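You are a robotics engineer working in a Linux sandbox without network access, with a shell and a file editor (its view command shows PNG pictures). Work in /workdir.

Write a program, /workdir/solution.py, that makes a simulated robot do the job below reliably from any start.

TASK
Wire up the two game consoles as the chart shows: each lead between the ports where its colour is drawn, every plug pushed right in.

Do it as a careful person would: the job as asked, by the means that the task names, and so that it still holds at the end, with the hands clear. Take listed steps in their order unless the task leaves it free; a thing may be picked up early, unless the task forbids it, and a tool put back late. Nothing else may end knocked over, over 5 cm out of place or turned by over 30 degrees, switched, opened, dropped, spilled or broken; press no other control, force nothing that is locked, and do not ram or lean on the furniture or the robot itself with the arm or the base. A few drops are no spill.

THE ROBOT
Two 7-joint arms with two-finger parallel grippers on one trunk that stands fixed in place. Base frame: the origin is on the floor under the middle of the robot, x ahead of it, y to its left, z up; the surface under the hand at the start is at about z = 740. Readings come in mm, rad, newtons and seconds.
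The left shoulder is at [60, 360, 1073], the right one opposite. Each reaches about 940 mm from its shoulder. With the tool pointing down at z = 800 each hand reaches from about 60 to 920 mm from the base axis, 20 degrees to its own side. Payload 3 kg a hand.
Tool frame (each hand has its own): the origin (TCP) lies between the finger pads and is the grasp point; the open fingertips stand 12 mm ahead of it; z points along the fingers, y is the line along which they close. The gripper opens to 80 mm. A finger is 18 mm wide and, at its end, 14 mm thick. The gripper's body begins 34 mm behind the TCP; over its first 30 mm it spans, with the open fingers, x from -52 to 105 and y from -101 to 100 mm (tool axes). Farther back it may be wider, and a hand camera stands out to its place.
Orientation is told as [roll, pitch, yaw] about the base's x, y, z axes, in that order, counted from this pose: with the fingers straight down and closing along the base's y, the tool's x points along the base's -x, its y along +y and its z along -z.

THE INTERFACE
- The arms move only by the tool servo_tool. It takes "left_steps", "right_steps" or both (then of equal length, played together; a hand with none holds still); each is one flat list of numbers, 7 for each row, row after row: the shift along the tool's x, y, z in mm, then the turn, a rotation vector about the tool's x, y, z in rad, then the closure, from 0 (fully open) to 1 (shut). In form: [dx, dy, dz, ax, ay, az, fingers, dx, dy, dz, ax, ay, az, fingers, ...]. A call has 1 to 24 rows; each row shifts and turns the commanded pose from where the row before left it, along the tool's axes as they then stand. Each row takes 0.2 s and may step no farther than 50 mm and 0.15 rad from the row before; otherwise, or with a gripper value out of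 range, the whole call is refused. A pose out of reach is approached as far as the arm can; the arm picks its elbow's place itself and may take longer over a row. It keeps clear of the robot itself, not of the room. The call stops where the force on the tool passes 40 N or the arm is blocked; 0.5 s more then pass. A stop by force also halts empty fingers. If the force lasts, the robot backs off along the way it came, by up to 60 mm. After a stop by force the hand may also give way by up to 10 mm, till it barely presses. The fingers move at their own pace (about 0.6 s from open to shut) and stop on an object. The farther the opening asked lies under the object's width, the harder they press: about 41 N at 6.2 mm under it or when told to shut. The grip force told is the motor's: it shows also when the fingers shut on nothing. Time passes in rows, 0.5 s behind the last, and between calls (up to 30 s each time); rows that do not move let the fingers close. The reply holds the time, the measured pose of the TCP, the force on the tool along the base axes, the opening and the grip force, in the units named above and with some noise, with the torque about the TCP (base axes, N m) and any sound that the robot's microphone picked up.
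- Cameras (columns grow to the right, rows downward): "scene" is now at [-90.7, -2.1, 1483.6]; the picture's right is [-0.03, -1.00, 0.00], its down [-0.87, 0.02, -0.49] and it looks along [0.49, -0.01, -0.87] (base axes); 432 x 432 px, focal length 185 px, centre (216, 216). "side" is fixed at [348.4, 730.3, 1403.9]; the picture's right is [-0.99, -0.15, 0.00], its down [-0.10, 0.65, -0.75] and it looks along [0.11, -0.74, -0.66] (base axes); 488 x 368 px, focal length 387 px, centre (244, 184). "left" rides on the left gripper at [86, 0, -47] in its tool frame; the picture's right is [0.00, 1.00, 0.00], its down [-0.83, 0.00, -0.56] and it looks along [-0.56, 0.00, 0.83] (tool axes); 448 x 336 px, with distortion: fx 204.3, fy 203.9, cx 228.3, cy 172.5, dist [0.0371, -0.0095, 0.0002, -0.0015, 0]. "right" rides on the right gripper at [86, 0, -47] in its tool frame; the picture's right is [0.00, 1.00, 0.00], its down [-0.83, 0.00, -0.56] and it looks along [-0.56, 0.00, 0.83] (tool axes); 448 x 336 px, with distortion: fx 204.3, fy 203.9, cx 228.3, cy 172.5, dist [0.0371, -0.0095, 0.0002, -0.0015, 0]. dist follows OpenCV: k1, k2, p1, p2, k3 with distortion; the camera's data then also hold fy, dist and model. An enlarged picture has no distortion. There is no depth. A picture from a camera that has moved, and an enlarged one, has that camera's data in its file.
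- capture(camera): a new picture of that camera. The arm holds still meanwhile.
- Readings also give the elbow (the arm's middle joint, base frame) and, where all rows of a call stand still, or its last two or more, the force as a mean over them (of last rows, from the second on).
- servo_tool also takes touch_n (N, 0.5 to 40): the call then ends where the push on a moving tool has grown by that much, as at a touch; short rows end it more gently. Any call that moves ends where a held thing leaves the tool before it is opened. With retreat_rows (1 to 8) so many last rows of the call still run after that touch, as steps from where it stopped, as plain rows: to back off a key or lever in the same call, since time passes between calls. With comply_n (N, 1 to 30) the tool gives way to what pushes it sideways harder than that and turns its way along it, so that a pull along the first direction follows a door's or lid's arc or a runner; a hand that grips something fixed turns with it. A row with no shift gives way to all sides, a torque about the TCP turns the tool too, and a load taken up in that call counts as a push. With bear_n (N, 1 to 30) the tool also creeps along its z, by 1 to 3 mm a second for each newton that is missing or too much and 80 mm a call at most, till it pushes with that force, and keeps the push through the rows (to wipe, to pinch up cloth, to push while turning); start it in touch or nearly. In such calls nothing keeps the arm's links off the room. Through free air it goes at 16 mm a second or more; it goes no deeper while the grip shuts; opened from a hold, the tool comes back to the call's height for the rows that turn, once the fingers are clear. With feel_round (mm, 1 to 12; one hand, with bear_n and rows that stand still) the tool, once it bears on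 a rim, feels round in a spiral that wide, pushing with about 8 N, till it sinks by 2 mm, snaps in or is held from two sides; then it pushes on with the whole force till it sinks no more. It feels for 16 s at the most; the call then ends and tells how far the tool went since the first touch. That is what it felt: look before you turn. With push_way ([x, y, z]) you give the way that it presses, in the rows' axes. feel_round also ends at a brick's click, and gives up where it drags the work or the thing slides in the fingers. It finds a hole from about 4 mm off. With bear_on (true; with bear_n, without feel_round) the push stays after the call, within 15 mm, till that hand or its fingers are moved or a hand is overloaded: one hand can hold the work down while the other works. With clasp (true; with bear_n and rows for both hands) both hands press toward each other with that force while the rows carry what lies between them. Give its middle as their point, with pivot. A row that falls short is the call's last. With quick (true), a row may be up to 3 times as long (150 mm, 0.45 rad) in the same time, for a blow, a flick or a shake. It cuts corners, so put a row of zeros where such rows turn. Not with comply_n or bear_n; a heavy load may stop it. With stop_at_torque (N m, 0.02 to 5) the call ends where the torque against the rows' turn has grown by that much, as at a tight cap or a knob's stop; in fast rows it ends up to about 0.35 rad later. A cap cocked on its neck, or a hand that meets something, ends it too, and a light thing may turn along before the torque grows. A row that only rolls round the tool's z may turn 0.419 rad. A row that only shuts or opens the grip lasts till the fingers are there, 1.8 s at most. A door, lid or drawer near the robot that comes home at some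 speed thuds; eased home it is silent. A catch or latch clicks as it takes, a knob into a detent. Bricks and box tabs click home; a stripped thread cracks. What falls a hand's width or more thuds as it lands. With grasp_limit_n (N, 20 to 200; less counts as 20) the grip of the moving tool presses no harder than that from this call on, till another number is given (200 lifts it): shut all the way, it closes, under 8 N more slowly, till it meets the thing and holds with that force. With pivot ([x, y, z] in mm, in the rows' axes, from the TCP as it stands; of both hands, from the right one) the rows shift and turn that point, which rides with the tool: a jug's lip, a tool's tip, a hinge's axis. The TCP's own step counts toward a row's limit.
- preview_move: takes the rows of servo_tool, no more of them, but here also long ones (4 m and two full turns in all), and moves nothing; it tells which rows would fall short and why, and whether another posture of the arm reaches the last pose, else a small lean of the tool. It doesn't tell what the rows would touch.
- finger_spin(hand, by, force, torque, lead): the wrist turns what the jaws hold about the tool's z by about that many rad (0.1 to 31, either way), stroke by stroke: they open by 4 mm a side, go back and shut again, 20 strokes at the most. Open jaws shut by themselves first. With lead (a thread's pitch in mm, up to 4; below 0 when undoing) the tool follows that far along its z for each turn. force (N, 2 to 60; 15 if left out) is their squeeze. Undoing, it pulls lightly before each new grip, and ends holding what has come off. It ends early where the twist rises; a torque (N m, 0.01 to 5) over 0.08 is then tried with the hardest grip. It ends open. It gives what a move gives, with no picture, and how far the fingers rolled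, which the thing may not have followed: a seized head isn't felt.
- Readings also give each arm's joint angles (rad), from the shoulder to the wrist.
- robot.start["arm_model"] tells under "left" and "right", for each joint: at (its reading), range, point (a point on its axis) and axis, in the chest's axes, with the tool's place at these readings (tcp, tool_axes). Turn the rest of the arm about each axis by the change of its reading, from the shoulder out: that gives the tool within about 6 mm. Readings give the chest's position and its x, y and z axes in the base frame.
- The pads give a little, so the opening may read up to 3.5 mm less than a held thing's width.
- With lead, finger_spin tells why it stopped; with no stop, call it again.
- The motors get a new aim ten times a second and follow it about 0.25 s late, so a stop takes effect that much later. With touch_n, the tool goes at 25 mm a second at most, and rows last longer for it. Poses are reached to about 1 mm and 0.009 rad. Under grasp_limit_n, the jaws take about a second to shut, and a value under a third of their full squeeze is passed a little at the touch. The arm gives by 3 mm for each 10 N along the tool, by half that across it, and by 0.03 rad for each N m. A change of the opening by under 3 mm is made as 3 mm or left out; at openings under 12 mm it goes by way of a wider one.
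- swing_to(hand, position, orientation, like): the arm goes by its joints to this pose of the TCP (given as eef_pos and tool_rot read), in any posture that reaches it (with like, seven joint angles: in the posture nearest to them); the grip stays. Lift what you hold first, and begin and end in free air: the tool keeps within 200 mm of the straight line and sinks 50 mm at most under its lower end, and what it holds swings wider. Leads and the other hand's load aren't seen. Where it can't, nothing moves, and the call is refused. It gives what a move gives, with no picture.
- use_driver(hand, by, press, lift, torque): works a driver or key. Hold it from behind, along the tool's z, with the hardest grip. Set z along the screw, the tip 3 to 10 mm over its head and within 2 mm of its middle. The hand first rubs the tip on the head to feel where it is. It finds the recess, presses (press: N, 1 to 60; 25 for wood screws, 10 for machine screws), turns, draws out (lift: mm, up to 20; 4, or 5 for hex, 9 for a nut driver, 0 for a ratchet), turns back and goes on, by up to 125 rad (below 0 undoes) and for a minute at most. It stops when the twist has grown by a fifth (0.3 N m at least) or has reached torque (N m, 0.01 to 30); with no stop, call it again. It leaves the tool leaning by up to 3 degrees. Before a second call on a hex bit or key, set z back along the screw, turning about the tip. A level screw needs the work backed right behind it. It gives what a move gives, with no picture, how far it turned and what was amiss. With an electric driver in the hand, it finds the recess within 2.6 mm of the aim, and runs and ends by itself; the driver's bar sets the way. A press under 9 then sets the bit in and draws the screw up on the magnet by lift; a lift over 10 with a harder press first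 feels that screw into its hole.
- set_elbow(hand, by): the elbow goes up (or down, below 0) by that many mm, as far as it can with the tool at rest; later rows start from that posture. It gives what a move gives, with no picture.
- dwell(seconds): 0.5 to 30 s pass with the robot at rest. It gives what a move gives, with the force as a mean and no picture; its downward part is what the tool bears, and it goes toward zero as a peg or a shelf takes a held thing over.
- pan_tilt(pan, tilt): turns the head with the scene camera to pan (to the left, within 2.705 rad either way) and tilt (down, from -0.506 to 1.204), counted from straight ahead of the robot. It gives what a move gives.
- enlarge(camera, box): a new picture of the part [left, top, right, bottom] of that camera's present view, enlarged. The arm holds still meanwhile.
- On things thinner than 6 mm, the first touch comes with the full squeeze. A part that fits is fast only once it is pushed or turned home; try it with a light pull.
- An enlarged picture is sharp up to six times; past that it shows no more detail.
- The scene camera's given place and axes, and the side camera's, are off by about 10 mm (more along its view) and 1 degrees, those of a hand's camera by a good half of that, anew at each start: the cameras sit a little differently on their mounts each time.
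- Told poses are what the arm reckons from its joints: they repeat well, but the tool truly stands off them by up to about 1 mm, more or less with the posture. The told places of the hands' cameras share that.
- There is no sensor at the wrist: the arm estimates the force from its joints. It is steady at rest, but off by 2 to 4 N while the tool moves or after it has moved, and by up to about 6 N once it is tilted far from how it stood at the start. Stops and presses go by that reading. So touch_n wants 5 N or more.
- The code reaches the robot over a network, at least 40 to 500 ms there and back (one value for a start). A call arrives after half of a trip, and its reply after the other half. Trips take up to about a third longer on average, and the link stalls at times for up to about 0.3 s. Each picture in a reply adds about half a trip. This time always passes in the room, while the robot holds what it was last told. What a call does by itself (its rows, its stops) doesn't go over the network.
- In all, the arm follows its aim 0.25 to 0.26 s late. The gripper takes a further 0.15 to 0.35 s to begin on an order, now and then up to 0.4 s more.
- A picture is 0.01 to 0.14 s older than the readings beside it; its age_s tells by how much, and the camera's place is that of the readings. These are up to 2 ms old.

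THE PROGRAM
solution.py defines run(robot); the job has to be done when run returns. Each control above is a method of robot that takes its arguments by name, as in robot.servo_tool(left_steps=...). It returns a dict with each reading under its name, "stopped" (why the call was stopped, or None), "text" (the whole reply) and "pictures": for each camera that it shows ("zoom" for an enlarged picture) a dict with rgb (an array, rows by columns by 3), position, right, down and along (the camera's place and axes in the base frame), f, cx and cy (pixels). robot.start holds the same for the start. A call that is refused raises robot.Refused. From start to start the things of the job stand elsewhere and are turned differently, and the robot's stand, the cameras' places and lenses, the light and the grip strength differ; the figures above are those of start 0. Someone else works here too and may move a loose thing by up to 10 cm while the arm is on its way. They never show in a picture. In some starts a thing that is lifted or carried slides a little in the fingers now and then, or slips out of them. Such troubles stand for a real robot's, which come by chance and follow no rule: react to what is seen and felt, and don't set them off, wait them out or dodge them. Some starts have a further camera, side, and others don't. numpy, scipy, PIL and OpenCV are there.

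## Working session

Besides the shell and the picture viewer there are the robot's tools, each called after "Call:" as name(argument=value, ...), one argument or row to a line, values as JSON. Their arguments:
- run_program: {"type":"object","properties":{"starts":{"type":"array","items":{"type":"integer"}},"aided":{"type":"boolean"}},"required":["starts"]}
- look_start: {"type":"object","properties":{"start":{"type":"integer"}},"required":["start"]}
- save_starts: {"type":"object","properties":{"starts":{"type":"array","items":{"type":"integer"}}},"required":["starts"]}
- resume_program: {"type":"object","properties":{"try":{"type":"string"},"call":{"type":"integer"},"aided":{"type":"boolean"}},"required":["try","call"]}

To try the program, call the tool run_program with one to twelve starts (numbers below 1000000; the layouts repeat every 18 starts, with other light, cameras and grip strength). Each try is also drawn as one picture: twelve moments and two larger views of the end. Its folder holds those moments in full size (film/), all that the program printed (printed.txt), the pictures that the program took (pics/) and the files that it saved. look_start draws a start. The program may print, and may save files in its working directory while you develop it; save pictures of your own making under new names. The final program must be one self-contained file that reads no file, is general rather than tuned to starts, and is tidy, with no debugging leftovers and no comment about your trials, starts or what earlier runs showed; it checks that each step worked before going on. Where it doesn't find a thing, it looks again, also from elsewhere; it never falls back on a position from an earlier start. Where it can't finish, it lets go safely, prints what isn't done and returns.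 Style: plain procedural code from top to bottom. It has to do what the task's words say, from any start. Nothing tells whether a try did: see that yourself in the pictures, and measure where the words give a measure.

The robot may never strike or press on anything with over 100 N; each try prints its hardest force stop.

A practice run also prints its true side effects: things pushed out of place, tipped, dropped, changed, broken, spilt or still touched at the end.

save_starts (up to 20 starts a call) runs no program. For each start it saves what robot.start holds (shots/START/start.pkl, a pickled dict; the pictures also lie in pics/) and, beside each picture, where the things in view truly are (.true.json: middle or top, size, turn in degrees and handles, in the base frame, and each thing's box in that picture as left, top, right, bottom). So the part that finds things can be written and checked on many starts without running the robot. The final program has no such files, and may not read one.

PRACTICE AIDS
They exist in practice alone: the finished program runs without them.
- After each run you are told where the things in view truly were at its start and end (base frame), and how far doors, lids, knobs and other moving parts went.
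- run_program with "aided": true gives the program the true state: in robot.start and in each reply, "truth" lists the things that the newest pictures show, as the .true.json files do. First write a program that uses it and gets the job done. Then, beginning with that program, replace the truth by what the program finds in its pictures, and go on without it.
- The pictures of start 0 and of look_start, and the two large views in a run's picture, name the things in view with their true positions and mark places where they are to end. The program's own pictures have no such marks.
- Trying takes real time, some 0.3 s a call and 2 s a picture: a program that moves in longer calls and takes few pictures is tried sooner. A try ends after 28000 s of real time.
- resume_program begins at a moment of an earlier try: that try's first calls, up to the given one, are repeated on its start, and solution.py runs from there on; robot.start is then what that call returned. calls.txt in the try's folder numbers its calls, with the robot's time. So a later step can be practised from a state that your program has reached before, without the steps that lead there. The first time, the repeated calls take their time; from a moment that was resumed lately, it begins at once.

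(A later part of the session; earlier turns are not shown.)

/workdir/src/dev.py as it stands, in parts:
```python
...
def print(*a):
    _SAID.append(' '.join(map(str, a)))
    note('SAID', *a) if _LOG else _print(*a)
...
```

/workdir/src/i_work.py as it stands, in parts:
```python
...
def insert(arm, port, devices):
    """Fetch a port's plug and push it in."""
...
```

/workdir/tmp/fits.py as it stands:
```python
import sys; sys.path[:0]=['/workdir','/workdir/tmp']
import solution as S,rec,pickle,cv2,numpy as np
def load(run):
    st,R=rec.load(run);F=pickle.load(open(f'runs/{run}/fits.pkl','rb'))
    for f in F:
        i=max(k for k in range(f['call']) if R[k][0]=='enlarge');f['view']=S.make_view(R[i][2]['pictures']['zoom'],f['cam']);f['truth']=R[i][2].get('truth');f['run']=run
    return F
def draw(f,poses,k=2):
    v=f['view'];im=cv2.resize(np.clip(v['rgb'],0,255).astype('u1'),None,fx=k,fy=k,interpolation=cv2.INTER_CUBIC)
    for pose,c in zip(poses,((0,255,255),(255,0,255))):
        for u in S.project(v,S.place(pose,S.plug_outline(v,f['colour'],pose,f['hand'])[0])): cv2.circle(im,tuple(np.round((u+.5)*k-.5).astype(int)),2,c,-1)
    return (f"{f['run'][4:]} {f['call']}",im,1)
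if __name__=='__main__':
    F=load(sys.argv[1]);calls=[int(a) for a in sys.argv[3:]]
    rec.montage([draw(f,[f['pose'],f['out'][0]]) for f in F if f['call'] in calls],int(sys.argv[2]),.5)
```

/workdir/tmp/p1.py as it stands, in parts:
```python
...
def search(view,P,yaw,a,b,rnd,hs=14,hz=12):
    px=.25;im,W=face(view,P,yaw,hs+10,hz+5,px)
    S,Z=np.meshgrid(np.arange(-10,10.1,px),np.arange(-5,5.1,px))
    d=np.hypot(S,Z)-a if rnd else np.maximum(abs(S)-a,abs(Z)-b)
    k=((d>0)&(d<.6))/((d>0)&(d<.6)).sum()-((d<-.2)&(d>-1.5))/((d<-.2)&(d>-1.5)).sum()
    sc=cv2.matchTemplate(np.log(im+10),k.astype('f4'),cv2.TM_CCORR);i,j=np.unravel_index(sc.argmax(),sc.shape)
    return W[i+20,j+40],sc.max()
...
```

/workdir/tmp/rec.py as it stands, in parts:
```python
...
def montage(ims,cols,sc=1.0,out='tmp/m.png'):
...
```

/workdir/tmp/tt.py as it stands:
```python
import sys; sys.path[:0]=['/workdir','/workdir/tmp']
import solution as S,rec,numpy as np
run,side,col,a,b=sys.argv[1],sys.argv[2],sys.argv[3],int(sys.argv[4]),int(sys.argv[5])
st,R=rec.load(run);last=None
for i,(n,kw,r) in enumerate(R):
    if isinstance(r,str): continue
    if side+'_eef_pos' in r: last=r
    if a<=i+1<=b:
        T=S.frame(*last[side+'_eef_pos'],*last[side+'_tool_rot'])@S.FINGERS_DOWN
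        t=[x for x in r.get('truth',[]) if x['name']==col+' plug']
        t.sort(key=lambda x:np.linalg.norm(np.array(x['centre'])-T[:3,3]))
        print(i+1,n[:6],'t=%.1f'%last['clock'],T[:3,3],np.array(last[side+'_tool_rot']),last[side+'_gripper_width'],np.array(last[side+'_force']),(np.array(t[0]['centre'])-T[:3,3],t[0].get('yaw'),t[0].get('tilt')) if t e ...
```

View /workdir/tmp/m.png

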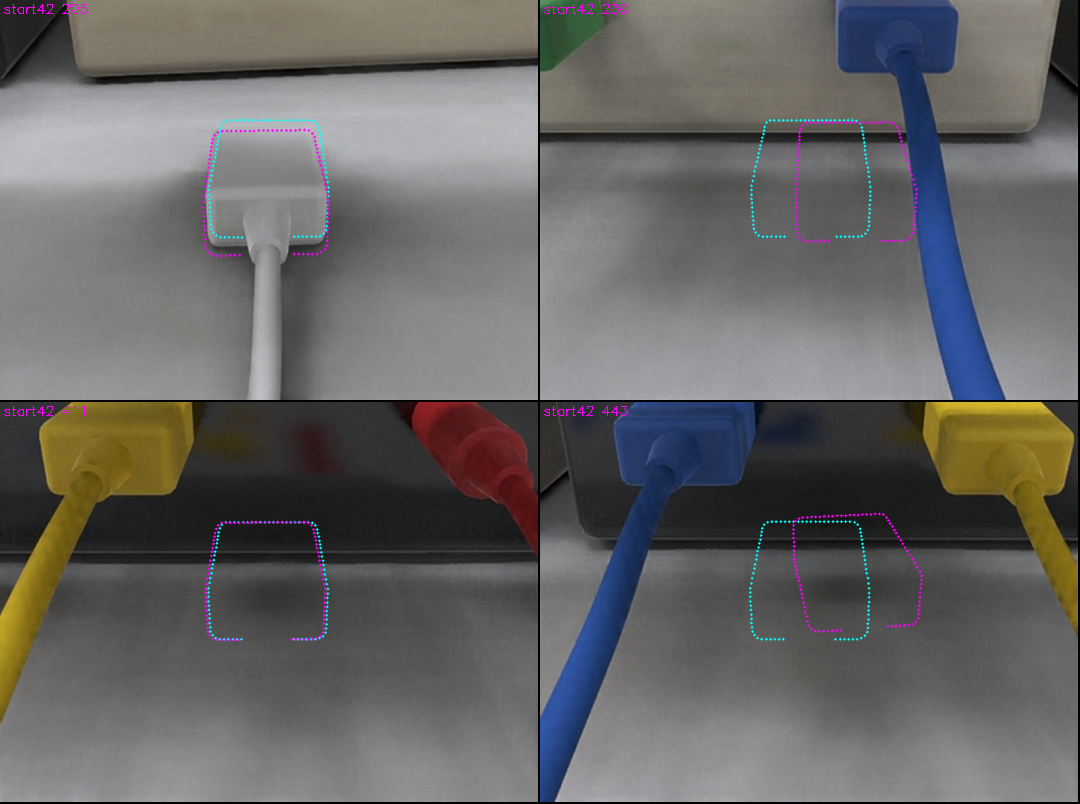

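```bash
cd /workdir && for s in 38 43 44; do echo "--- $s"; awk '/===== speaker/{f=1} f' runs/021_start$s/log.txt | grep -vE 'front |ports |loose|lettering' | cut -c1-150 | grep -vE 'in port (grey|cream|switch|monitor)' | awk '/  push/{split($0,a,"]"); n++; if ($0 !~ /\[ ?-(1[0-9]|[6-9])\./) print; next} {print}' ; done
```

```text
--- 38
[353] ===== speaker AUDIO red right 0
[362] hover red [ 484.05 -451.97] -0.26 [-1.67 -0.13] 1.00 spot [ 544.03 -422.78]
[363] grip 0.50 0.77 23.00 [-18.69   0.    22.11] True
[366] closed 10.4 26.4 0.45 [1.  0.2 0.8]
[370] held red [-0.46 -0.1   1.41] [-0.   -4.3  -0.12] 0.98 lack 0 roll 0.00
[370] SAID At the speaker AUDIO: the red plug has slid in the fingers.
[370] TROUBLE the red plug has slid in the fingers
[374] ===== speaker AUDIO red right 1
[385] hover red [ 545.1  -421.18] -0.12 [-2.09  0.73] 0.93 spot [ 534.77 -463.05]
[386] grip 0.50 0.77 23.00 [-18.69   0.    22.11] True
[389] closed 10.4 26.0 0.15 [ 1.3 -0.9  1.3]
[393] held red [ 2.34 -0.06 -0.8 ] [ 0.   -0.44  0.06] 1.00 lack 0 roll 0.00
[393] port speaker AUDIO [ 0.   -0.16 -0.49] [ 603.5  -436.45  772.81] 0.50 1.00
[398] lined [-13.41  -0.45   0.28] [1.5 0.1 0.2] [-1.99 -0.98  2.1   2.36  2.14  0.55 -1.34]
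[421]   push [14.58 -3.06  0.77] 20.06 [-20.6  -0.6   0.3] 0.01
[422]   push [15.97 -3.97  0.81] 19.59 [-20.2  -1.   -2.2] 0.81
[423]   push [17.2  -4.02  1.41] 19.78 [-20.5  -1.5  -3.7] 1.61
[424]   push [18.05 -4.    1.37] 21.80 [-22.5  -1.2   0.1] 0.81
[425]   push [18.25 -3.96  1.37] 21.29 [-22.   -1.3   0.1] 0.01
[426]   push [18.48 -3.96  1.1 ] 20.84 [-21.5  -1.1   1.9] -0.79
[427]   push [19.68 -4.11  0.91] 22.49 [-23.1  -0.7  -0.1] 0.01
[428]   push [19.87 -4.03  1.11] 21.06 [-21.7  -1.   -1.7] 0.81
[429]   push [20.68 -4.15  1.56] 21.31 [-22.3  -2.7  -3. ] 1.61
[430]   push [21.25 -4.49  2.66] 22.52 [-23.7  -3.5  -3.1] 2.41
[431]   eased [20.1  -1.31  2.16] [ 1.8 -3.1 -3.7]
[437] in port speaker AUDIO [-2.64  0.36  0.  ] 0.99
[437] SAID At the speaker AUDIO: the plug in the speaker AUDIO port is not home.
[437] TROUBLE the plug in the speaker AUDIO port is not home
[437] ===== speaker AUDIO red right 2
[440] in port speaker AUDIO [-2.64  0.37  0.  ] 0.99
[447]   push [-2.11  0.36 -0.77] 2.96 [-2.9  0.6  0. ] 0.00
[452]   push [ 0.15 -3.06 -0.44] 20.20 [-20.6  -0.4  -3. ] 2.00
[453]   push [ 0.35 -3.63  0.  ] 22.35 [-23.   -1.6  -2.8] 2.80
[454]   push [ 0.76 -4.25  1.34] 22.57 [-23.3  -2.   -4.6] 3.60
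[455]   push [ 0.66 -4.2   0.96] 22.55 [-23.2  -1.6  -3.7] 2.80
[456]   push [ 0.51 -3.93  0.76] 22.63 [-23.3  -1.7  -2.8] 2.00
[457]   push [ 0.5  -3.83 -0.78] 23.22 [-23.7  -0.6  -2.8] 1.20
[458]   push [ 1.15 -4.72 -0.2 ] 22.50 [-23.1  -1.3  -4.1] 2.00
[459]   push [ 1.27 -4.8  -0.2 ] 22.35 [-23.   -1.6  -4.1] 2.80
[460]   push [ 1.41 -5.02  0.97] 21.16 [-21.9  -2.2  -4.4] 3.60
[461]   push [ 1.66 -5.44  2.17] 23.24 [-24.3  -3.8  -4. ] 4.40
[462]   eased [ 0.27 -1.18  1.58] [-3.6  0.2 -7.1]
[468] in port speaker AUDIO [-2.2   0.19  0.  ] 0.99
[468] SAID At the speaker AUDIO: the plug in the speaker AUDIO port is not home.
[468] TROUBLE the plug in the speaker AUDIO port is not home
[468] ===== speaker AUDIO red right 3
[471] in port speaker AUDIO [-2.19  0.19  0.  ] 0.99
[484]   push [ 1.69 -4.63 -0.03] 21.31 [-22.   -2.6  -3.3] 2.65
[485]   push [ 1.87 -4.91  1.26] 21.24 [-21.9  -2.4  -5.2] 3.45
[486]   push [ 1.89 -4.84  0.88] 22.60 [-23.1  -1.3  -3.8] 2.65
[487]   push [ 2.21 -5.01  0.72] 24.39 [-25.   -1.8  -3.6] 1.85
[488]   push [ 2.21 -4.94 -0.39] 22.33 [-23.1  -3.   -3.4] 1.05
[489]   push [ 2.55 -5.29 -0.08] 24.10 [-24.8  -2.4  -4.3] 1.85
[490]   push [ 2.57 -5.49 -0.24] 24.22 [-25.1  -3.5  -4.8] 2.65
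[491]   push [ 2.64 -5.27  0.86] 20.60 [-21.5  -3.9  -5.5] 3.45
[492]   push [ 3.06 -5.39  2.1 ] 23.42 [-24.3  -3.6  -5.3] 4.25
[493]   eased [ 1.58 -1.43  1.84] [-1.8  0.1 -7.8]
[499] in port speaker AUDIO [-1.84  0.29  0.  ] 1.00
[499] SAID At the speaker AUDIO: the plug in the speaker AUDIO port is not home.
[499] TROUBLE the plug in the speaker AUDIO port is not home
[501] in port speaker AUDIO [-1.82  0.05  0.  ] 1.00
[511] ===== speaker AUDIO red right 0
[513] in port speaker AUDIO [-1.66  0.23  0.  ] 1.00
[526]   push [ 1.31 -3.45  0.1 ] 21.42 [-22.   -3.   -1.7] 2.15
[527]   push [ 1.67 -3.91  0.47] 21.35 [-22.1  -4.3  -1.7] 2.95
[528]   push [ 2.01 -4.2   1.57] 22.82 [-23.6  -4.4  -3.8] 3.75
[529]   push [ 2.   -4.1   1.53] 21.39 [-22.1  -4.   -2.5] 2.95
[530]   push [ 2.45 -4.45 -0.07] 23.46 [-24.3  -4.8  -3.3] 2.15
[531]   push [ 2.58 -4.57 -0.17] 24.11 [-24.9  -4.4  -2.4] 1.35
[532]   push [ 2.58 -4.57 -0.17] 24.00 [-24.8  -4.5  -2.5] 2.15
[533]   push [ 2.59 -4.67 -0.07] 20.98 [-21.8  -4.8  -4.1] 2.95
[534]   push [ 2.92 -4.93  1.07] 22.89 [-23.7  -4.6  -4. ] 3.75
[535]   push [ 3.02 -4.92  1.07] 22.80 [-23.6  -4.6  -4. ] 4.55
[536]   eased [1.17 0.18 1.32] [-3.8 -1.4 -6.3]
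[538] off 3.74 [-2.   -0.85  2.05  2.38  2.02  0.53 -1.42]
[543] in port speaker AUDIO [-1.33  0.13  0.  ] 1.00
[545] in port speaker AUDIO [-1.47  0.14  0.  ] 1.00
[555] SAID All ten plugs are home.
--- 43
[335] ===== speaker AUDIO red right 0
[344] hover red [ 510.61 -383.64] -0.19 [-1.51 -1.94] 1.00 spot [ 566.98 -376.36]
[345] grip 0.50 0.77 23.00 [-18.69   0.    22.11] True
[348] closed 10.4 30.9 -0.25 [0.8 0.7 0.1]
[352] held red [ 0.77 -0.15 -0.5 ] [-0.   -0.8  -0.27] 0.83 lack 0 roll 0.00
[352] port speaker AUDIO [0.   0.48 0.28] [ 613.88 -379.37  773.58] 0.50 1.00
[357] lined [-13.25   0.16  -0.06] [-2.2  0.6  0. ] [-1.85 -1.05  2.06  2.35  2.12  0.63 -1.31]
[377]   push [10.42 -2.81  0.67] 20.68 [-20.8  -0.9   0.7] 0.55
[380]   push [14.84 -3.43  2.15] 23.45 [-23.7  -2.5   1.2] 0.55
[381]   push [15.17 -3.8   2.55] 23.72 [-23.9  -1.5   0.8] 1.35
[382]   push [16.54 -4.3   3.84] 24.66 [-24.9  -2.3   1.7] 2.15
[383]   push [16.67 -4.29  3.89] 24.90 [-25.1  -1.8   1.8] 1.35
[384]   push [16.79 -4.29  3.85] 28.44 [-28.7  -2.4   3.9] 0.55
[385]   push [16.94 -4.25  3.69] 28.45 [-28.7  -2.3   5.9] -0.25
[386]   push [17.16 -4.26  3.64] 29.02 [-29.3  -2.6   3.9] 0.55
[387]   push [17.51 -3.83  4.69] 27.83 [-28.1  -2.6   4.2] 1.35
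[388]   push [17.51 -3.83  4.69] 27.73 [-28.   -2.6   4.4] 2.15
[389]   push [17.98 -3.7   5.33] 24.58 [-24.9  -3.4   3.8] 2.95
[390]   eased [15.86  0.13  3.83] [ 1.9 -0.3 -1.1]
[396] in port speaker AUDIO [-1.85  0.66  0.  ] 1.00
[396] SAID At the speaker AUDIO: the plug in the speaker AUDIO port is not home.
[396] TROUBLE the plug in the speaker AUDIO port is not home
[396] ===== speaker AUDIO red right 1
[398] in port speaker AUDIO [-2.03  0.45  0.  ] 1.00
[405]   push [-2.08 -0.05 -0.63] 3.21 [-3.2  0.4  0.1] 0.00
[410]   push [-0.13 -2.08 -0.22] 21.28 [-21.3  -0.2   0. ] 1.05
[411]   push [ 1.88 -2.12 -0.12] 20.35 [-20.4  -1.   -0.5] 1.18
[412] heard: snap
[413]   eased [ 2.89 -2.15 -0.16] [-5.3 -4.  -4. ]
[419] in port speaker AUDIO [1.43 0.44 0.  ] 1.00
[421] in port speaker AUDIO [1.6  0.51 0.  ] 1.00
[431] SAID All ten plugs are home.
--- 44
[334] ===== speaker AUDIO red right 0
[343] hover red [ 548.25 -477.1 ] -0.01 [-1.92 -0.08] 0.98 spot [ 603.49 -476.81]
[344] grip 0.50 0.77 23.00 [-18.69   0.    22.11] True
[347] closed 10.5 30.1 0.35 [0.6 0.3 1.4]
[351] held red [ 1.25 -0.08 -0.64] [-0.   -0.96 -0.06] 0.95 lack 0.15 roll 0.00
[351] port speaker AUDIO [ 0.    0.37 -0.18] [ 664.18 -482.94  773.12] 0.49 1.00
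[356] lined [-12.86   0.23   0.27] [-0.9 -0.9  0.9] [-2.31 -0.93  2.21  2.16  1.98  0.54 -1.46]
[360]   push [-5.73 -0.26 -0.07] 5.56 [-5.4  1.8 -1.3] 0.11
[375]   push [ 9.4  -4.63  0.38] 21.07 [-21.4  -2.    0.2] 0.47
[376]   push [11.63 -4.59  0.83] 19.92 [-20.3  -2.5   0.4] 0.47
[377]   push [12.66 -4.53  0.91] 22.25 [-22.7  -3.   -0.4] 0.47
[378]   push [13.23 -4.92  1.77] 23.59 [-24.   -2.6  -0.4] 1.27
[379]   push [13.8  -5.05  2.46] 26.43 [-26.9  -3.   -0.5] 2.07
[380]   push [13.83 -5.05  2.31] 27.07 [-27.5  -2.6   0.2] 1.27
[381]   push [13.87 -5.05  2.13] 27.56 [-28.   -2.6   1.8] 0.47
[382]   push [13.63 -4.88  1.72] 28.04 [-28.4  -1.9   3.5] -0.33
[383]   push [13.91 -5.05  2.11] 26.34 [-26.8  -2.9   1.9] 0.47
[384]   push [13.89 -5.15  2.26] 23.51 [-24.   -3.3   0.7] 1.27
[385]   push [14.26 -5.35  2.81] 24.73 [-25.2  -3.1   0.1] 2.07
[386]   push [14.24 -5.55  3.43] 25.45 [-25.9  -2.8  -0.2] 2.87
[387]   eased [12.77 -0.99  2.51] [-4.8 -1.5 -3.1]
[393] in port speaker AUDIO [-1.86  0.52  0.  ] 1.00
[393] SAID At the speaker AUDIO: the plug in the speaker AUDIO port is not home.
[393] TROUBLE the plug in the speaker AUDIO port is not home
[393] ===== speaker AUDIO red right 1
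[395] in port speaker AUDIO [-2.07  0.57  0.  ] 1.00
[400]   push [-1.63  0.17 -0.92] 3.11 [-3.1  0.3  0.6] 0.00
[406]   push [ 1.49 -2.38 -1.39] 22.05 [-22.3  -2.8   0.4] 2.00
[407]   push [ 1.59 -2.33 -1.39] 24.36 [-24.6  -2.6   0.6] 2.00
[408]   push [ 2.12 -3.   -1.15] 22.30 [-22.6  -3.5  -1.1] 2.80
[409]   push [ 3.05 -3.33 -1.25] 23.17 [-23.5  -3.9  -0.9] 3.60
[410]   push [ 3.05 -3.33 -1.25] 26.14 [-26.5  -4.3   1.1] 2.80
[411]   push [ 3.05 -3.37 -1.25] 25.94 [-26.3  -4.3   1.1] 2.00
[412]   push [ 3.16 -3.37 -1.39] 26.73 [-27.1  -4.3   2.8] 1.20
[413]   push [ 3.16 -3.37 -1.39] 26.63 [-27.   -4.3   2.7] 2.00
[414]   push [ 3.26 -3.36 -1.39] 26.04 [-26.4  -4.3   1.2] 2.80
[415]   push [ 3.24 -3.32 -1.38] 25.34 [-25.7  -4.2  -0.5] 3.60
[416]   push [ 3.23 -3.32 -1.44] 24.35 [-24.7  -4.1  -2.2] 4.40
[417]   eased [ 2.58 -0.43 -0.5 ] [-2.2 -0.9 -6.7]
[419] off 3.98 [-0.52  0.52  0.39  2.35  0.55 -0.24 -0.72]
[422] in port speaker AUDIO [-1.07  0.45  0.  ] 1.00
[422] SAID At the speaker AUDIO: the plug in the speaker AUDIO port is not home.
[422] TROUBLE the plug in the speaker AUDIO port is not home
[422] ===== speaker AUDIO red right 2
[425] in port speaker AUDIO [-1.18  0.55  0.  ] 1.00
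[430]   push [-1.22 -0.02 -0.82] 5.60 [-5.6  0.   0.1] 0.00
[435]   push [ 0.69 -1.72 -0.6 ] 20.07 [-20.1  -0.7  -0.9] 1.92
[436]   push [ 0.69 -1.84 -0.53] 22.26 [-22.3  -1.   -2.1] 2.28
[437] heard: snap
[437]   push [ 1.89 -1.8  -0.33] 21.56 [-21.6  -1.   -2.1] 3.08
[438]   eased [ 2.   -1.66  0.26] [-4.4 -2.1 -5.5]
[442] in port speaker AUDIO [0.37 0.2  0.  ] 1.00
[444] in port speaker AUDIO [0.2  0.39 0.  ] 1.00
[454] SAID All ten plugs are home.
```

```bash
cd /workdir && awk '/===== switch IN 2/{f=1} /===== switch AUDIO/{f=0} f' runs/021_start53/log.txt | grep -vE 'front |ports |lettering|  push' | cut -c1-170; python3 tmp/tt.py 2>&1 | tail -3; cat tmp/j.py
```

```text
[268] ===== switch IN 2 yellow left 0
[272] loose yellow [482.94 -99.85] -0.39 0.95
[275] hover yellow [483.   -99.58] -0.40 [-0.05  0.27] 0.53 spot [513.84  39.29]
[275] SAID At the switch IN 2: the yellow plug is not where it seemed to be.
[275] TROUBLE the yellow plug is not where it seemed to be
[276] ===== switch IN 2 yellow left 1
[280] loose yellow [482.93 -99.69] -0.39 0.95
[282] loose yellow [ 483.93 -101.18] -0.39 0.82
[284] loose yellow [483.93 -99.7 ] -0.39 0.95
[289] hover yellow [ 483.57 -100.08] -0.40 [ 0.74 -0.12] 0.42 spot [513.82  39.25]
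[289] SAID At the switch IN 2: the yellow plug is not where it seemed to be.
[289] TROUBLE the yellow plug is not where it seemed to be
[290] ===== switch IN 2 yellow left 2
[295] loose yellow [ 482.84 -100.07] -0.39 0.95
[297] loose yellow [ 483.84 -101.37] -0.39 0.83
[299] loose yellow [483.84 -99.58] -0.39 0.96
[303] off 3.88 [ 0.62  0.58  0.2   2.09 -0.55  0.34  0.88]
[305] hover yellow [ 483.45 -100.03] -0.40 [-0.18 -0.56] 0.44 spot [513.61  38.5 ]
[305] SAID At the switch IN 2: the yellow plug is not where it seemed to be.
[305] TROUBLE the yellow plug is not where it seemed to be
[307] ===== switch IN 2 yellow right 3
[311] loose yellow [ 482.   -100.04] -0.39 0.94
[313] loose yellow [ 481.13 -106.41] -0.52 0.80
[315] loose yellow [ 483.   -100.74] -0.39 0.95
[316] off 99.20 [ 0.61  0.78  0.56  1.33 -0.17  1.25  1.11]
[317] off 662.93 [ 0.61  0.78  0.56  1.33 -0.17  1.25  1.11]
[317] SAID While parking: the right hand did not get where it was sent.
[319] off 96.22 [ 0.68  0.77  0.46  1.26 -0.13  1.28  1.08]
[319] SAID At the switch IN 2: the right hand did not get where it was sent.
[319] TROUBLE the right hand did not get where it was sent
[402] ===== switch IN 2 yellow left 0
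[406] loose yellow [500.72 -84.94] -0.65 0.87
[409] hover yellow [499.21 -84.35] -0.67 [-1.56 -0.46] 0.62 spot [513.64  39.42]
[410] grip 0.30 0.84 32.00 [-16.21   0.    18.65] True
[413] closed 20.2 25.4 0.38 [ 1.3 -0.3  3.1]
[417] held yellow [ 2.64 -0.38 -0.15] [ 0.01  3.64 -0.75] 0.97 lack 0 roll 0.00
[417] port switch IN 2 [ 0.    0.01 -0.3 ] [575.63  39.82 773.  ] 0.50 1.00
[422] lined [-10.37   0.24  -0.19] [1.8 0.5 0.8] [ 0.83  0.57 -0.27  2.23 -0.53  0.11  1.16]
[428] heard: snap
[429]   eased [-0.87 -0.25  0.31] [-8.2 -1.8  2. ]
[433] in port switch IN 2 [0.62 0.5  0.  ] 1.00
[436] in port speaker AUDIO [-0.29  0.48  0.  ] 1.00
[438] in port monitor VIDEO [-0.08  0.52  0.  ] 0.92
[441] in port switch IN 1 [0.77 0.28 0.  ] 0.98
[441] in port switch IN 2 [0.28 0.4  0.  ] 1.00
[441] in port switch AUDIO [0.04 0.54 0.  ] 1.00
[441] in port switch OUT [-0.26  0.84  0.  ] 0.65
[443] in port cream console LINK [-0.03  0.71  0.  ] 0.83
[443] in port cream console VIDEO [-0.15  0.8   0.  ] 0.85
[445] in port grey console VIDEO [0.31 0.76 0.  ] 1.00
[445] in port grey console LINK [-0.63  0.58  0.  ] 1.00
[446] SAID All ten plugs are home.
    run,side,col,a,b=sys.argv[1],sys.argv[2],sys.argv[3],int(sys.argv[4]),int(sys.argv[5])
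                     ~~~~~~~~^^^
IndexError: list index out of range
import sys; sys.path[:0]=['/workdir','/workdir/tmp']
import rec,numpy as np,re
np.set_printoptions(precision=2,suppress=True,linewidth=200)
run,side,a,b=sys.argv[1],sys.argv[2],int(sys.argv[3]),int(sys.argv[4])
st,R=rec.load(run)
for i in range(a-1,min(b,len(R))):
    n,kw,r=R[i]
    if isinstance(r,str): print(i+1,n,r[:100]);continue
    if side+'_eef_pos' in r: print(i+1,n[:5],len(kw.get(side+'_steps',[]))//7,np.array(r[side+'_eef_pos']).round(),np.array(r[side+'_tool_rot']),np.array(r[side+'_joint angles']),[l[l.index('(row'):][:70] for l in r['text'].split('\n') if '(row' in l] or '')
```

```bash
cd /workdir; python3 - <<'E'
import sys; sys.path[:0]=['/workdir','/workdir/tmp']
import fits,rec
F=fits.load('021_start53')
V=[fits.draw(f,[f['out'][0]]) for f in F if f['call'] in (275,305,409)]
st,R=rec.load('021_start53')
import cv2
V.insert(0,('272',cv2.resize(R[271][2]['pictures']['zoom']['rgb'],None,fx=2,fy=2),1))
rec.montage(V,2,.6)
for f in F:
    if f['call']==275: print([t for t in f['truth'] if 'yellow' in t['name']])
E
```

```text
[{'name': 'yellow lead', 'centre': [404.0, 187.0, 747.0], 'corners': [[363.0, -21.0, 745.0], [447.0, -84.0, 752.0], [538.0, 430.0, 774.0], [457.0, 406.0, 756.0]], 'top_z': 774.0}, {'name': 'yellow plug', 'centre': [560.0, 430.0, 774.0], 'size': [21.0, 12.0, 49.0], 'yaw': -90.0, 'tilt': 90, 'foot_top_z': [768.0, 780.0]}, {'name': 'yellow plug', 'centre': [467.0, -93.0, 749.0], 'size': [21.0, 12.0, 49.0], 'yaw': -113.0, 'tilt': 83, 'foot_top_z': [739.0, 759.0]}]
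```

View /workdir/tmp/m.png

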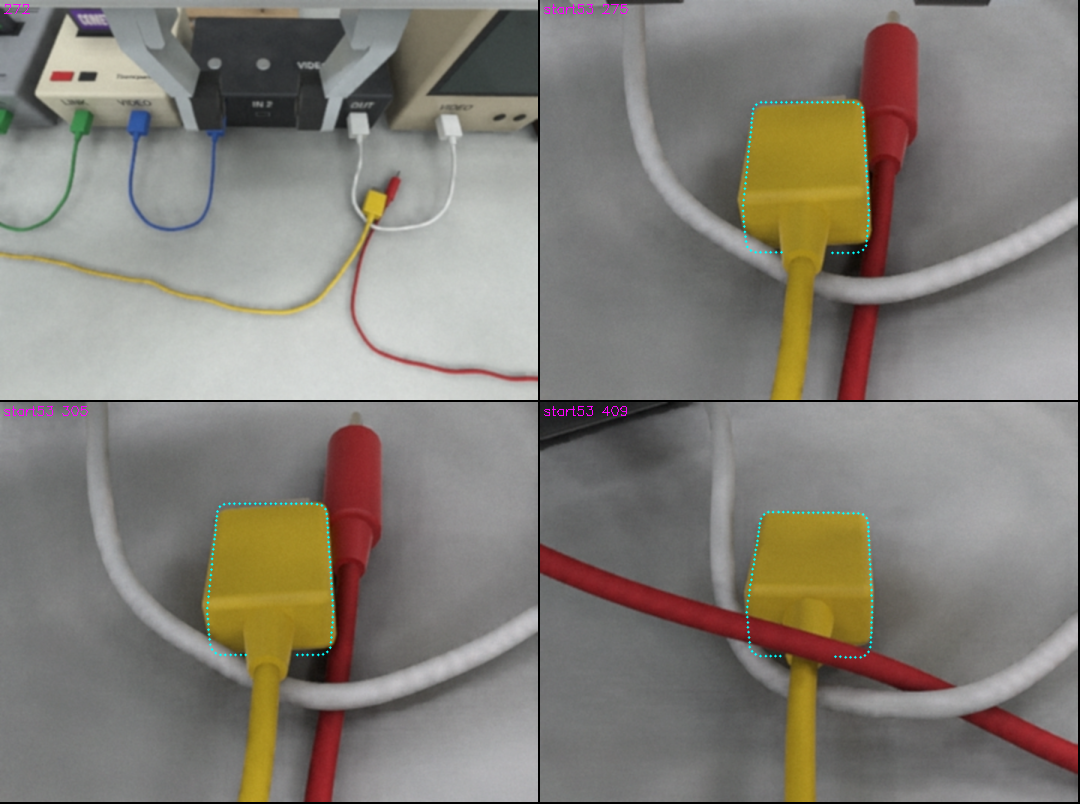

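```bash
cd /workdir && python3 - <<'E'
import sys; sys.path[:0]=['/workdir','/workdir/tmp']
import rec,numpy as np
st,R=rec.load('021_start53')
last=None
for i,(n,kw,r) in enumerate(R[:420]):
    if isinstance(r,str) or not r.get('truth'): continue
    c=[(t['centre'],t['yaw'],t['tilt']) for t in r['truth'] if t['name']=='yellow plug' and t['centre'][1]<200]
    if c and (last is None or np.abs(np.array(c[0][0])-last).max()>3):
        print(i+1,n,c, r.get('left_eef_pos'), r.get('right_eef_pos')); last=np.array(c[0][0])
E
python3 - <<'E'
import sys; sys.path[:0]=['/workdir','/workdir/tmp']
import rec,numpy as np
np.set_printoptions(precision=3,suppress=True,linewidth=200)
import os; os.chdir('/workdir')
st,R=rec.load('021_start38')
for i in list(range(398,432,2))+[431,446,449,452,455,458,461,462]:
    n,kw,r=R[i-1]
    print(i,np.array(r['right_eef_pos']),np.array(r['right_tool_rot']),np.array(r['right_force']),np.array(r['right_moment']),r['right_gripper_width'])
for i in (359,393,437,468,499,543,555):
    n,kw,r=R[i-1]
    print(i,[(t['name'],t['centre'],t.get('yaw'),t.get('tilt')) for t in r.get('truth',[]) if t['name'] in('red plug',) and t['centre'][1]<-300 or 'speak' in t['name']])
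E
```

```text
1 servo_tool [([423.0, 4.0, 747.0], -97.0, 88)] [429.9, 399.6, 1059.8] [652.9, -199.2, 1067.8]
178 servo_tool [([427.0, 5.0, 749.0], -99.0, 77)] [429.5, 400.1, 1059.3] [507.6, 25.4, 799.9]
179 servo_tool [([449.0, -29.0, 749.0], -90.0, 78)] [429.6, 399.9, 1059.4] [527.9, -77.2, 801.2]
182 servo_tool [([452.0, -34.0, 749.0], -94.0, 78)] [429.5, 400.1, 1059.4] [540.1, -76.8, 782.6]
185 servo_tool [([456.0, -36.0, 749.0], -95.0, 78)] [429.5, 400.1, 1059.4] [546.3, -76.3, 782.7]
192 servo_tool [([460.0, -39.0, 749.0], -94.0, 77)] [429.2, 400.1, 1059.5] [554.0, -76.4, 782.9]
213 servo_tool [([466.0, -92.0, 749.0], -104.0, 86)] [429.8, 399.9, 1059.2] [519.0, -187.9, 801.0]
331 servo_tool [([469.0, -95.0, 777.0], -131.0, 77)] [429.0, 399.8, 1059.3] [482.3, -117.0, 805.1]
332 servo_tool [([479.0, -78.0, 750.0], -131.0, 74)] [429.0, 399.9, 1059.4] [527.7, -20.8, 804.5]
333 servo_tool [([480.0, -86.0, 747.0], -131.0, 85)] [429.0, 399.9, 1059.4] [527.1, -20.6, 775.7]
335 servo_tool [([481.0, -79.0, 748.0], -131.0, 82)] [429.0, 399.8, 1059.4] [532.4, -20.2, 787.2]
339 servo_tool [([484.0, -75.0, 748.0], -128.0, 82)] [429.0, 399.8, 1059.4] [540.4, -20.2, 788.7]
412 servo_tool [([489.0, -78.0, 747.0], -129.0, 88)] [483.0, -71.9, 759.4] [429.8, -400.4, 1060.1]
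414 servo_tool [([491.0, -77.0, 791.0], -130.0, 88)] [483.6, -71.3, 803.7] [429.9, -400.3, 1060.1]
415 servo_tool [([535.0, 40.0, 793.0], -91.0, 88)] [526.0, 39.6, 805.2] [429.8, -400.4, 1060.1]
416 servo_tool [([536.0, 39.0, 770.0], -91.0, 88)] [527.3, 39.3, 782.4] [429.8, -400.4, 1060.1]
418 servo_tool [([543.0, 39.0, 774.0], -91.0, 90)] [533.7, 39.2, 786.1] [429.9, -400.3, 1060.1]
420 servo_tool [([549.0, 40.0, 773.0], -91.0, 90)] [538.9, 40.2, 785.0] [429.8, -400.4, 1060.1]
398 [ 561.6 -428.2  784.6] [-0.004 -0.496 -0.201] [1.5 0.1 0.2] [0.15 0.04 0.16] 10.4
400 [ 566.1 -428.6  784.4] [-0.004 -0.494 -0.202] [-3.1  0.5  0.3] [0.1  0.1  0.07] 10.4
402 [ 568.2 -429.1  784.9] [-0.004 -0.489 -0.199] [-4.3  1.9  0.2] [0.07 0.02 0.09] 10.4
404 [ 570.5 -429.7  784.9] [-0.004 -0.487 -0.199] [-8.2  3.  -0.6] [0.05 0.09 0.07] 10.4
406 [ 572.4 -430.1  785.3] [-0.004 -0.485 -0.201] [-11.4   3.3  -0.1] [0.08 0.13 0.01] 10.4
408 [ 573.8 -430.6  785.7] [-0.004 -0.485 -0.201] [-13.3   3.3   0.4] [0.11 0.08 0.1 ] 10.4
410 [ 576.8 -431.5  785.2] [-0.004 -0.485 -0.199] [-12.7   4.   -0.1] [0.07 0.1  0.  ] 10.4
412 [ 580.2 -431.8  785.2] [-0.005 -0.487 -0.199] [-9.5  2.  -0.3] [0.   0.07 0.04] 10.4
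414 [ 583.9 -432.4  785.4] [-0.004 -0.487 -0.199] [-7.8  1.9 -0.4] [0.03 0.12 0.06] 10.4
416 [ 585.2 -433.   785.5] [-0.004 -0.487 -0.201] [-8.9  1.2  0. ] [0.06 0.16 0.02] 10.4
418 [ 586.7 -433.7  785.5] [-0.005 -0.483 -0.201] [-14.5   2.4   0.8] [0.13 0.29 0.04] 10.4
420 [ 588.5 -436.2  785.4] [-0.007 -0.484 -0.204] [-15.   -0.3   0.4] [ 0.22  0.37 -0.03] 10.4
422 [ 589.9 -437.4  785.6] [-0.009 -0.48  -0.203] [-18.7  -0.9  -2. ] [0.1  0.46 0.02] 10.5
424 [ 591.9 -437.9  786.1] [-0.008 -0.482 -0.202] [-21.   -1.1   0.3] [ 0.21  0.41 -0.05] 10.5
426 [ 592.3 -438.   785.8] [-0.008 -0.483 -0.2  ] [-20.   -1.    2.1] [0.2  0.36 0.07] 10.5
428 [ 593.7 -438.3  785.9] [-0.009 -0.48  -0.201] [-20.2  -0.9  -1.5] [0.11 0.33 0.08] 10.4
430 [ 594.9 -439.   787.3] [-0.011 -0.485 -0.2  ] [-22.2  -3.4  -2.9] [0.17 0.07 0.1 ] 10.8
431 [ 594.3 -435.8  786.6] [-0.003 -0.492 -0.201] [ 3.3 -3.  -3.5] [ 0.11 -0.07  0.02] 10.8
446 [ 586.5 -434.7  778.6] [-0.005 -0.501 -0.178] [ 0.4 -1.6  1.3] [ 0.16 -0.03  0.12] 11.1
449 [ 586.8 -435.8  778.9] [-0.007 -0.495 -0.178] [-11.6   0.9   1.3] [0.17 0.02 0.2 ] 11.1
452 [ 588.2 -438.3  779.2] [-0.011 -0.492 -0.18 ] [-20.2  -2.   -1.7] [0.2  0.19 0.12] 11.1
455 [ 588.5 -439.5  780.6] [-0.012 -0.492 -0.18 ] [-22.8  -3.2  -2.4] [0.22 0.13 0.01] 11.1
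458 [ 588.9 -440.1  779.5] [-0.012 -0.49  -0.18 ] [-22.7  -2.9  -2.8] [0.23 0.2  0.06] 11.1
461 [ 589.3 -440.8  781.9] [-0.014 -0.489 -0.182] [-23.9  -5.4  -2.7] [0.26 0.2  0.01] 11.1
462 [ 588.6 -436.6  781.1] [-0.007 -0.496 -0.178] [-3.2 -1.4 -5.8] [ 0.17 -0.08  0.1 ] 11.1
359 [('red plug', [473.0, -449.0, 746.0], -105.0, 90), ('speaker', [668.0, -449.0, 826.0], -102.0, 0)]
393 [('red plug', [565.0, -428.0, 761.0], -102.0, 90), ('speaker', [668.0, -449.0, 826.0], -102.0, 0)]
437 [('red plug', [603.0, -437.0, 774.0], -101.0, 89), ('speaker', [683.0, -452.0, 826.0], -100.0, 0)]
468 [('red plug', [603.0, -439.0, 775.0], -100.0, 89), ('speaker', [684.0, -452.0, 826.0], -99.0, 0)]
499 [('red plug', [604.0, -442.0, 774.0], -98.0, 89), ('speaker', [685.0, -452.0, 826.0], -97.0, 0)]
543 [('red plug', [606.0, -442.0, 775.0], -96.0, 89), ('speaker', [686.0, -450.0, 826.0], -96.0, 0)]
555 [('red plug', [606.0, -442.0, 775.0], -96.0, 89), ('speaker', [686.0, -450.0, 826.0], -96.0, 0)]
```

```bash
cd /workdir && cat > tmp/pz.py <<'E'
import sys,re,glob,numpy as np
for f in sorted(sum([glob.glob(f'runs/{p}*/log.txt') for p in sys.argv[1].split(',')],[])):
    cur=None;out=[];yaw={}
    for l in open(f):
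        m=re.search(r'===== (.*) (\w+) (left|right) (\d)',l)
        if m: cur=dict(name=m[1],col=m[2],n=m[4],P=[],snap=0,yaw=None,grip=0,yaw2=None);out.append(cur);continue
        if cur is None: continue
        m=re.search(r'front .*\] (\S+) \S+ \S+$',l)
        if m:
            if cur['yaw'] is None: cur['yaw']=float(m[1])
            elif cur['yaw2'] is None: cur['yaw2']=float(m[1])
        m=re.search(r'closed \S+ (\S+)',l)
        if m: cur['grip']=float(m[1])
        m=re.search(r'push \[(.*?)\] (\S+)',l)
        if m: cur['P'].append([*map(float,m[1].split()),float(m[2])])
        if 'heard: snap' in l: cur['snap']=1
    print(f.split('/')[1],'grip',out[0]['grip'],' '.join(f"{c['col'][0]}{np.array(c['P'])[:,3].max():.0f}{'' if c['snap'] else '!'}" for c in out if c['P']))
    for c in out:
        if c['P'] and (len(sys.argv)>2 and sys.argv[2] in c['name'] or abs(c['yaw'])>0.035 or not c['snap']):
            P=np.array(c['P']);print('     ',c['name'],c['n'],'yaw',c['yaw'],c['yaw2'],'snap',c['snap'],'max',P[:,3].max(),'last',P[-1][:3])
E
python3 tmp/pz.py 021 speaker
```

```text
021_start1 grip 29.1 g12 g13 b11 b11 w17 w16 y24 y15 r19 r16
      grey console LINK 0 yaw 0.07 0.08 snap 1 max 11.64 last [-1.14  0.05  0.28]
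      grey console VIDEO 0 yaw 0.07 0.0 snap 1 max 24.17 last [23.01  2.22 -0.27]
      speaker AUDIO 0 yaw -0.0 -0.01 snap 1 max 15.5 last [ 2.18 -0.19  0.52]
021_start14 grip 33.8 g12 g13 b12 b15 w13 w15 y13 y21 r16 r15
      grey console LINK 0 yaw 0.11 0.11 snap 1 max 11.72 last [-0.92 -0.22  0.38]
      grey console VIDEO 0 yaw 0.11 0.1 snap 1 max 13.21 last [-0.34 -0.27  0.42]
      speaker AUDIO 0 yaw -0.0 -0.0 snap 1 max 14.8 last [ 0.49  0.08 -0.89]
021_start37 grip 27.6 g12 g15 b12 b16 w15 w12 y13 y10 r14 r17
      grey console LINK 0 yaw 0.08 0.08 snap 1 max 11.71 last [ 0.3  -0.3   0.09]
      grey console VIDEO 0 yaw 0.08 0.08 snap 1 max 13.37 last [-0.51  0.11  0.23]
      speaker AUDIO 0 yaw -0.01 0.0 snap 1 max 17.43 last [ 2.63 -0.34  1.04]
021_start38 grip 26.0 g13 g15 b14 b20 w10 w14 y17 y10 r11 r23! r23! r24! r24!
      speaker AUDIO 1 yaw -0.2 -0.18 snap 0 max 22.52 last [21.25 -4.49  2.66]
      speaker AUDIO 2 yaw -0.18 -0.16 snap 0 max 23.24 last [ 1.66 -5.44  2.17]
      speaker AUDIO 3 yaw -0.16 -0.13 snap 0 max 24.39 last [ 3.06 -5.39  2.1 ]
      speaker AUDIO 0 yaw -0.13 -0.1 snap 0 max 24.11 last [ 3.02 -4.92  1.07]
021_start39 grip 35.0 g14 g15 b9 b11 w16 w10 y13 y14 r9 r11
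      switch AUDIO 0 yaw -0.05 -0.03 snap 1 max 8.9 last [-0.72  0.03 -0.05]
      speaker AUDIO 0 yaw -0.0 -0.01 snap 1 max 10.8 last [-0.4   0.01  0.62]
021_start41 grip 31.7 g13 g13 b16 b12 w16 w16 y11 y11 r12 r17
      grey console LINK 0 yaw 0.21 0.21 snap 1 max 12.66 last [-0.07 -0.01  0.26]
      grey console VIDEO 0 yaw 0.21 0.21 snap 1 max 11.2 last [ 0.34 -0.16 -0.24]
      speaker AUDIO 0 yaw 0.06 0.05 snap 1 max 17.47 last [21.41  0.27  1.3 ]
021_start42 grip 22.8 g10 g14 b15 b15 w12 y14 y13 r14 r22
      speaker AUDIO 0 yaw 0.0 0.0 snap 1 max 22.4 last [ 1.88 -0.33  0.13]
021_start43 grip 31.0 g11 g11 b9 b15 w14 w12 y19 y16 r19 r29! r21
      speaker AUDIO 0 yaw -0.07 -0.03 snap 0 max 29.02 last [17.98 -3.7   5.33]
      speaker AUDIO 1 yaw -0.03 -0.0 snap 1 max 21.28 last [ 2.88 -2.19 -0.12]
021_start44 grip 30.4 g13 g17 b12 b15 w15 w12 y12 y13 r13 r28! r27! r22
      speaker AUDIO 0 yaw -0.11 -0.06 snap 0 max 28.04 last [14.24 -5.55  3.43]
      speaker AUDIO 1 yaw -0.07 -0.03 snap 0 max 26.73 last [ 3.23 -3.32 -1.44]
      speaker AUDIO 2 yaw -0.03 -0.01 snap 1 max 22.26 last [ 1.89 -1.8  -0.33]
021_start45 grip 30.5 g14 g11 b16 b15 w9 w12 y16 y14 r17 r17
      speaker AUDIO 0 yaw -0.14 -0.12 snap 1 max 16.94 last [ 5.24 -2.16  1.22]
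021_start46 grip 28.7 g14 g13 b15 b14 w13 w13 y17 y12 r14 r14
      grey console LINK 0 yaw 0.15 0.14 snap 1 max 14.28 last [-0.29  0.02  0.1 ]
      cream console LINK 0 yaw -0.05 -0.06 snap 1 max 13.35 last [ 0.38 -0.25  0.2 ]
      cream console VIDEO 0 yaw -0.06 -0.05 snap 1 max 14.86 last [-0.01 -0.15  0.16]
      switch IN 1 0 yaw -0.04 -0.04 snap 1 max 13.88 last [-0.48 -0.25  0.49]
      switch OUT 0 yaw -0.04 -0.01 snap 1 max 13.13 last [ 5.78 -1.18  0.22]
      grey console VIDEO 0 yaw 0.15 0.07 snap 1 max 16.99 last [13.61  4.98 -0.21]
      speaker AUDIO 0 yaw -0.16 -0.16 snap 1 max 14.34 last [ 2.84 -0.22  0.  ]
021_start53 grip 26.0 g18 g9 b19 b16 w15 w14 y19 r16 r9 y15
      speaker AUDIO 0 yaw -0.01 -0.0 snap 1 max 9.0 last [-0.77  0.12  0.19]
```

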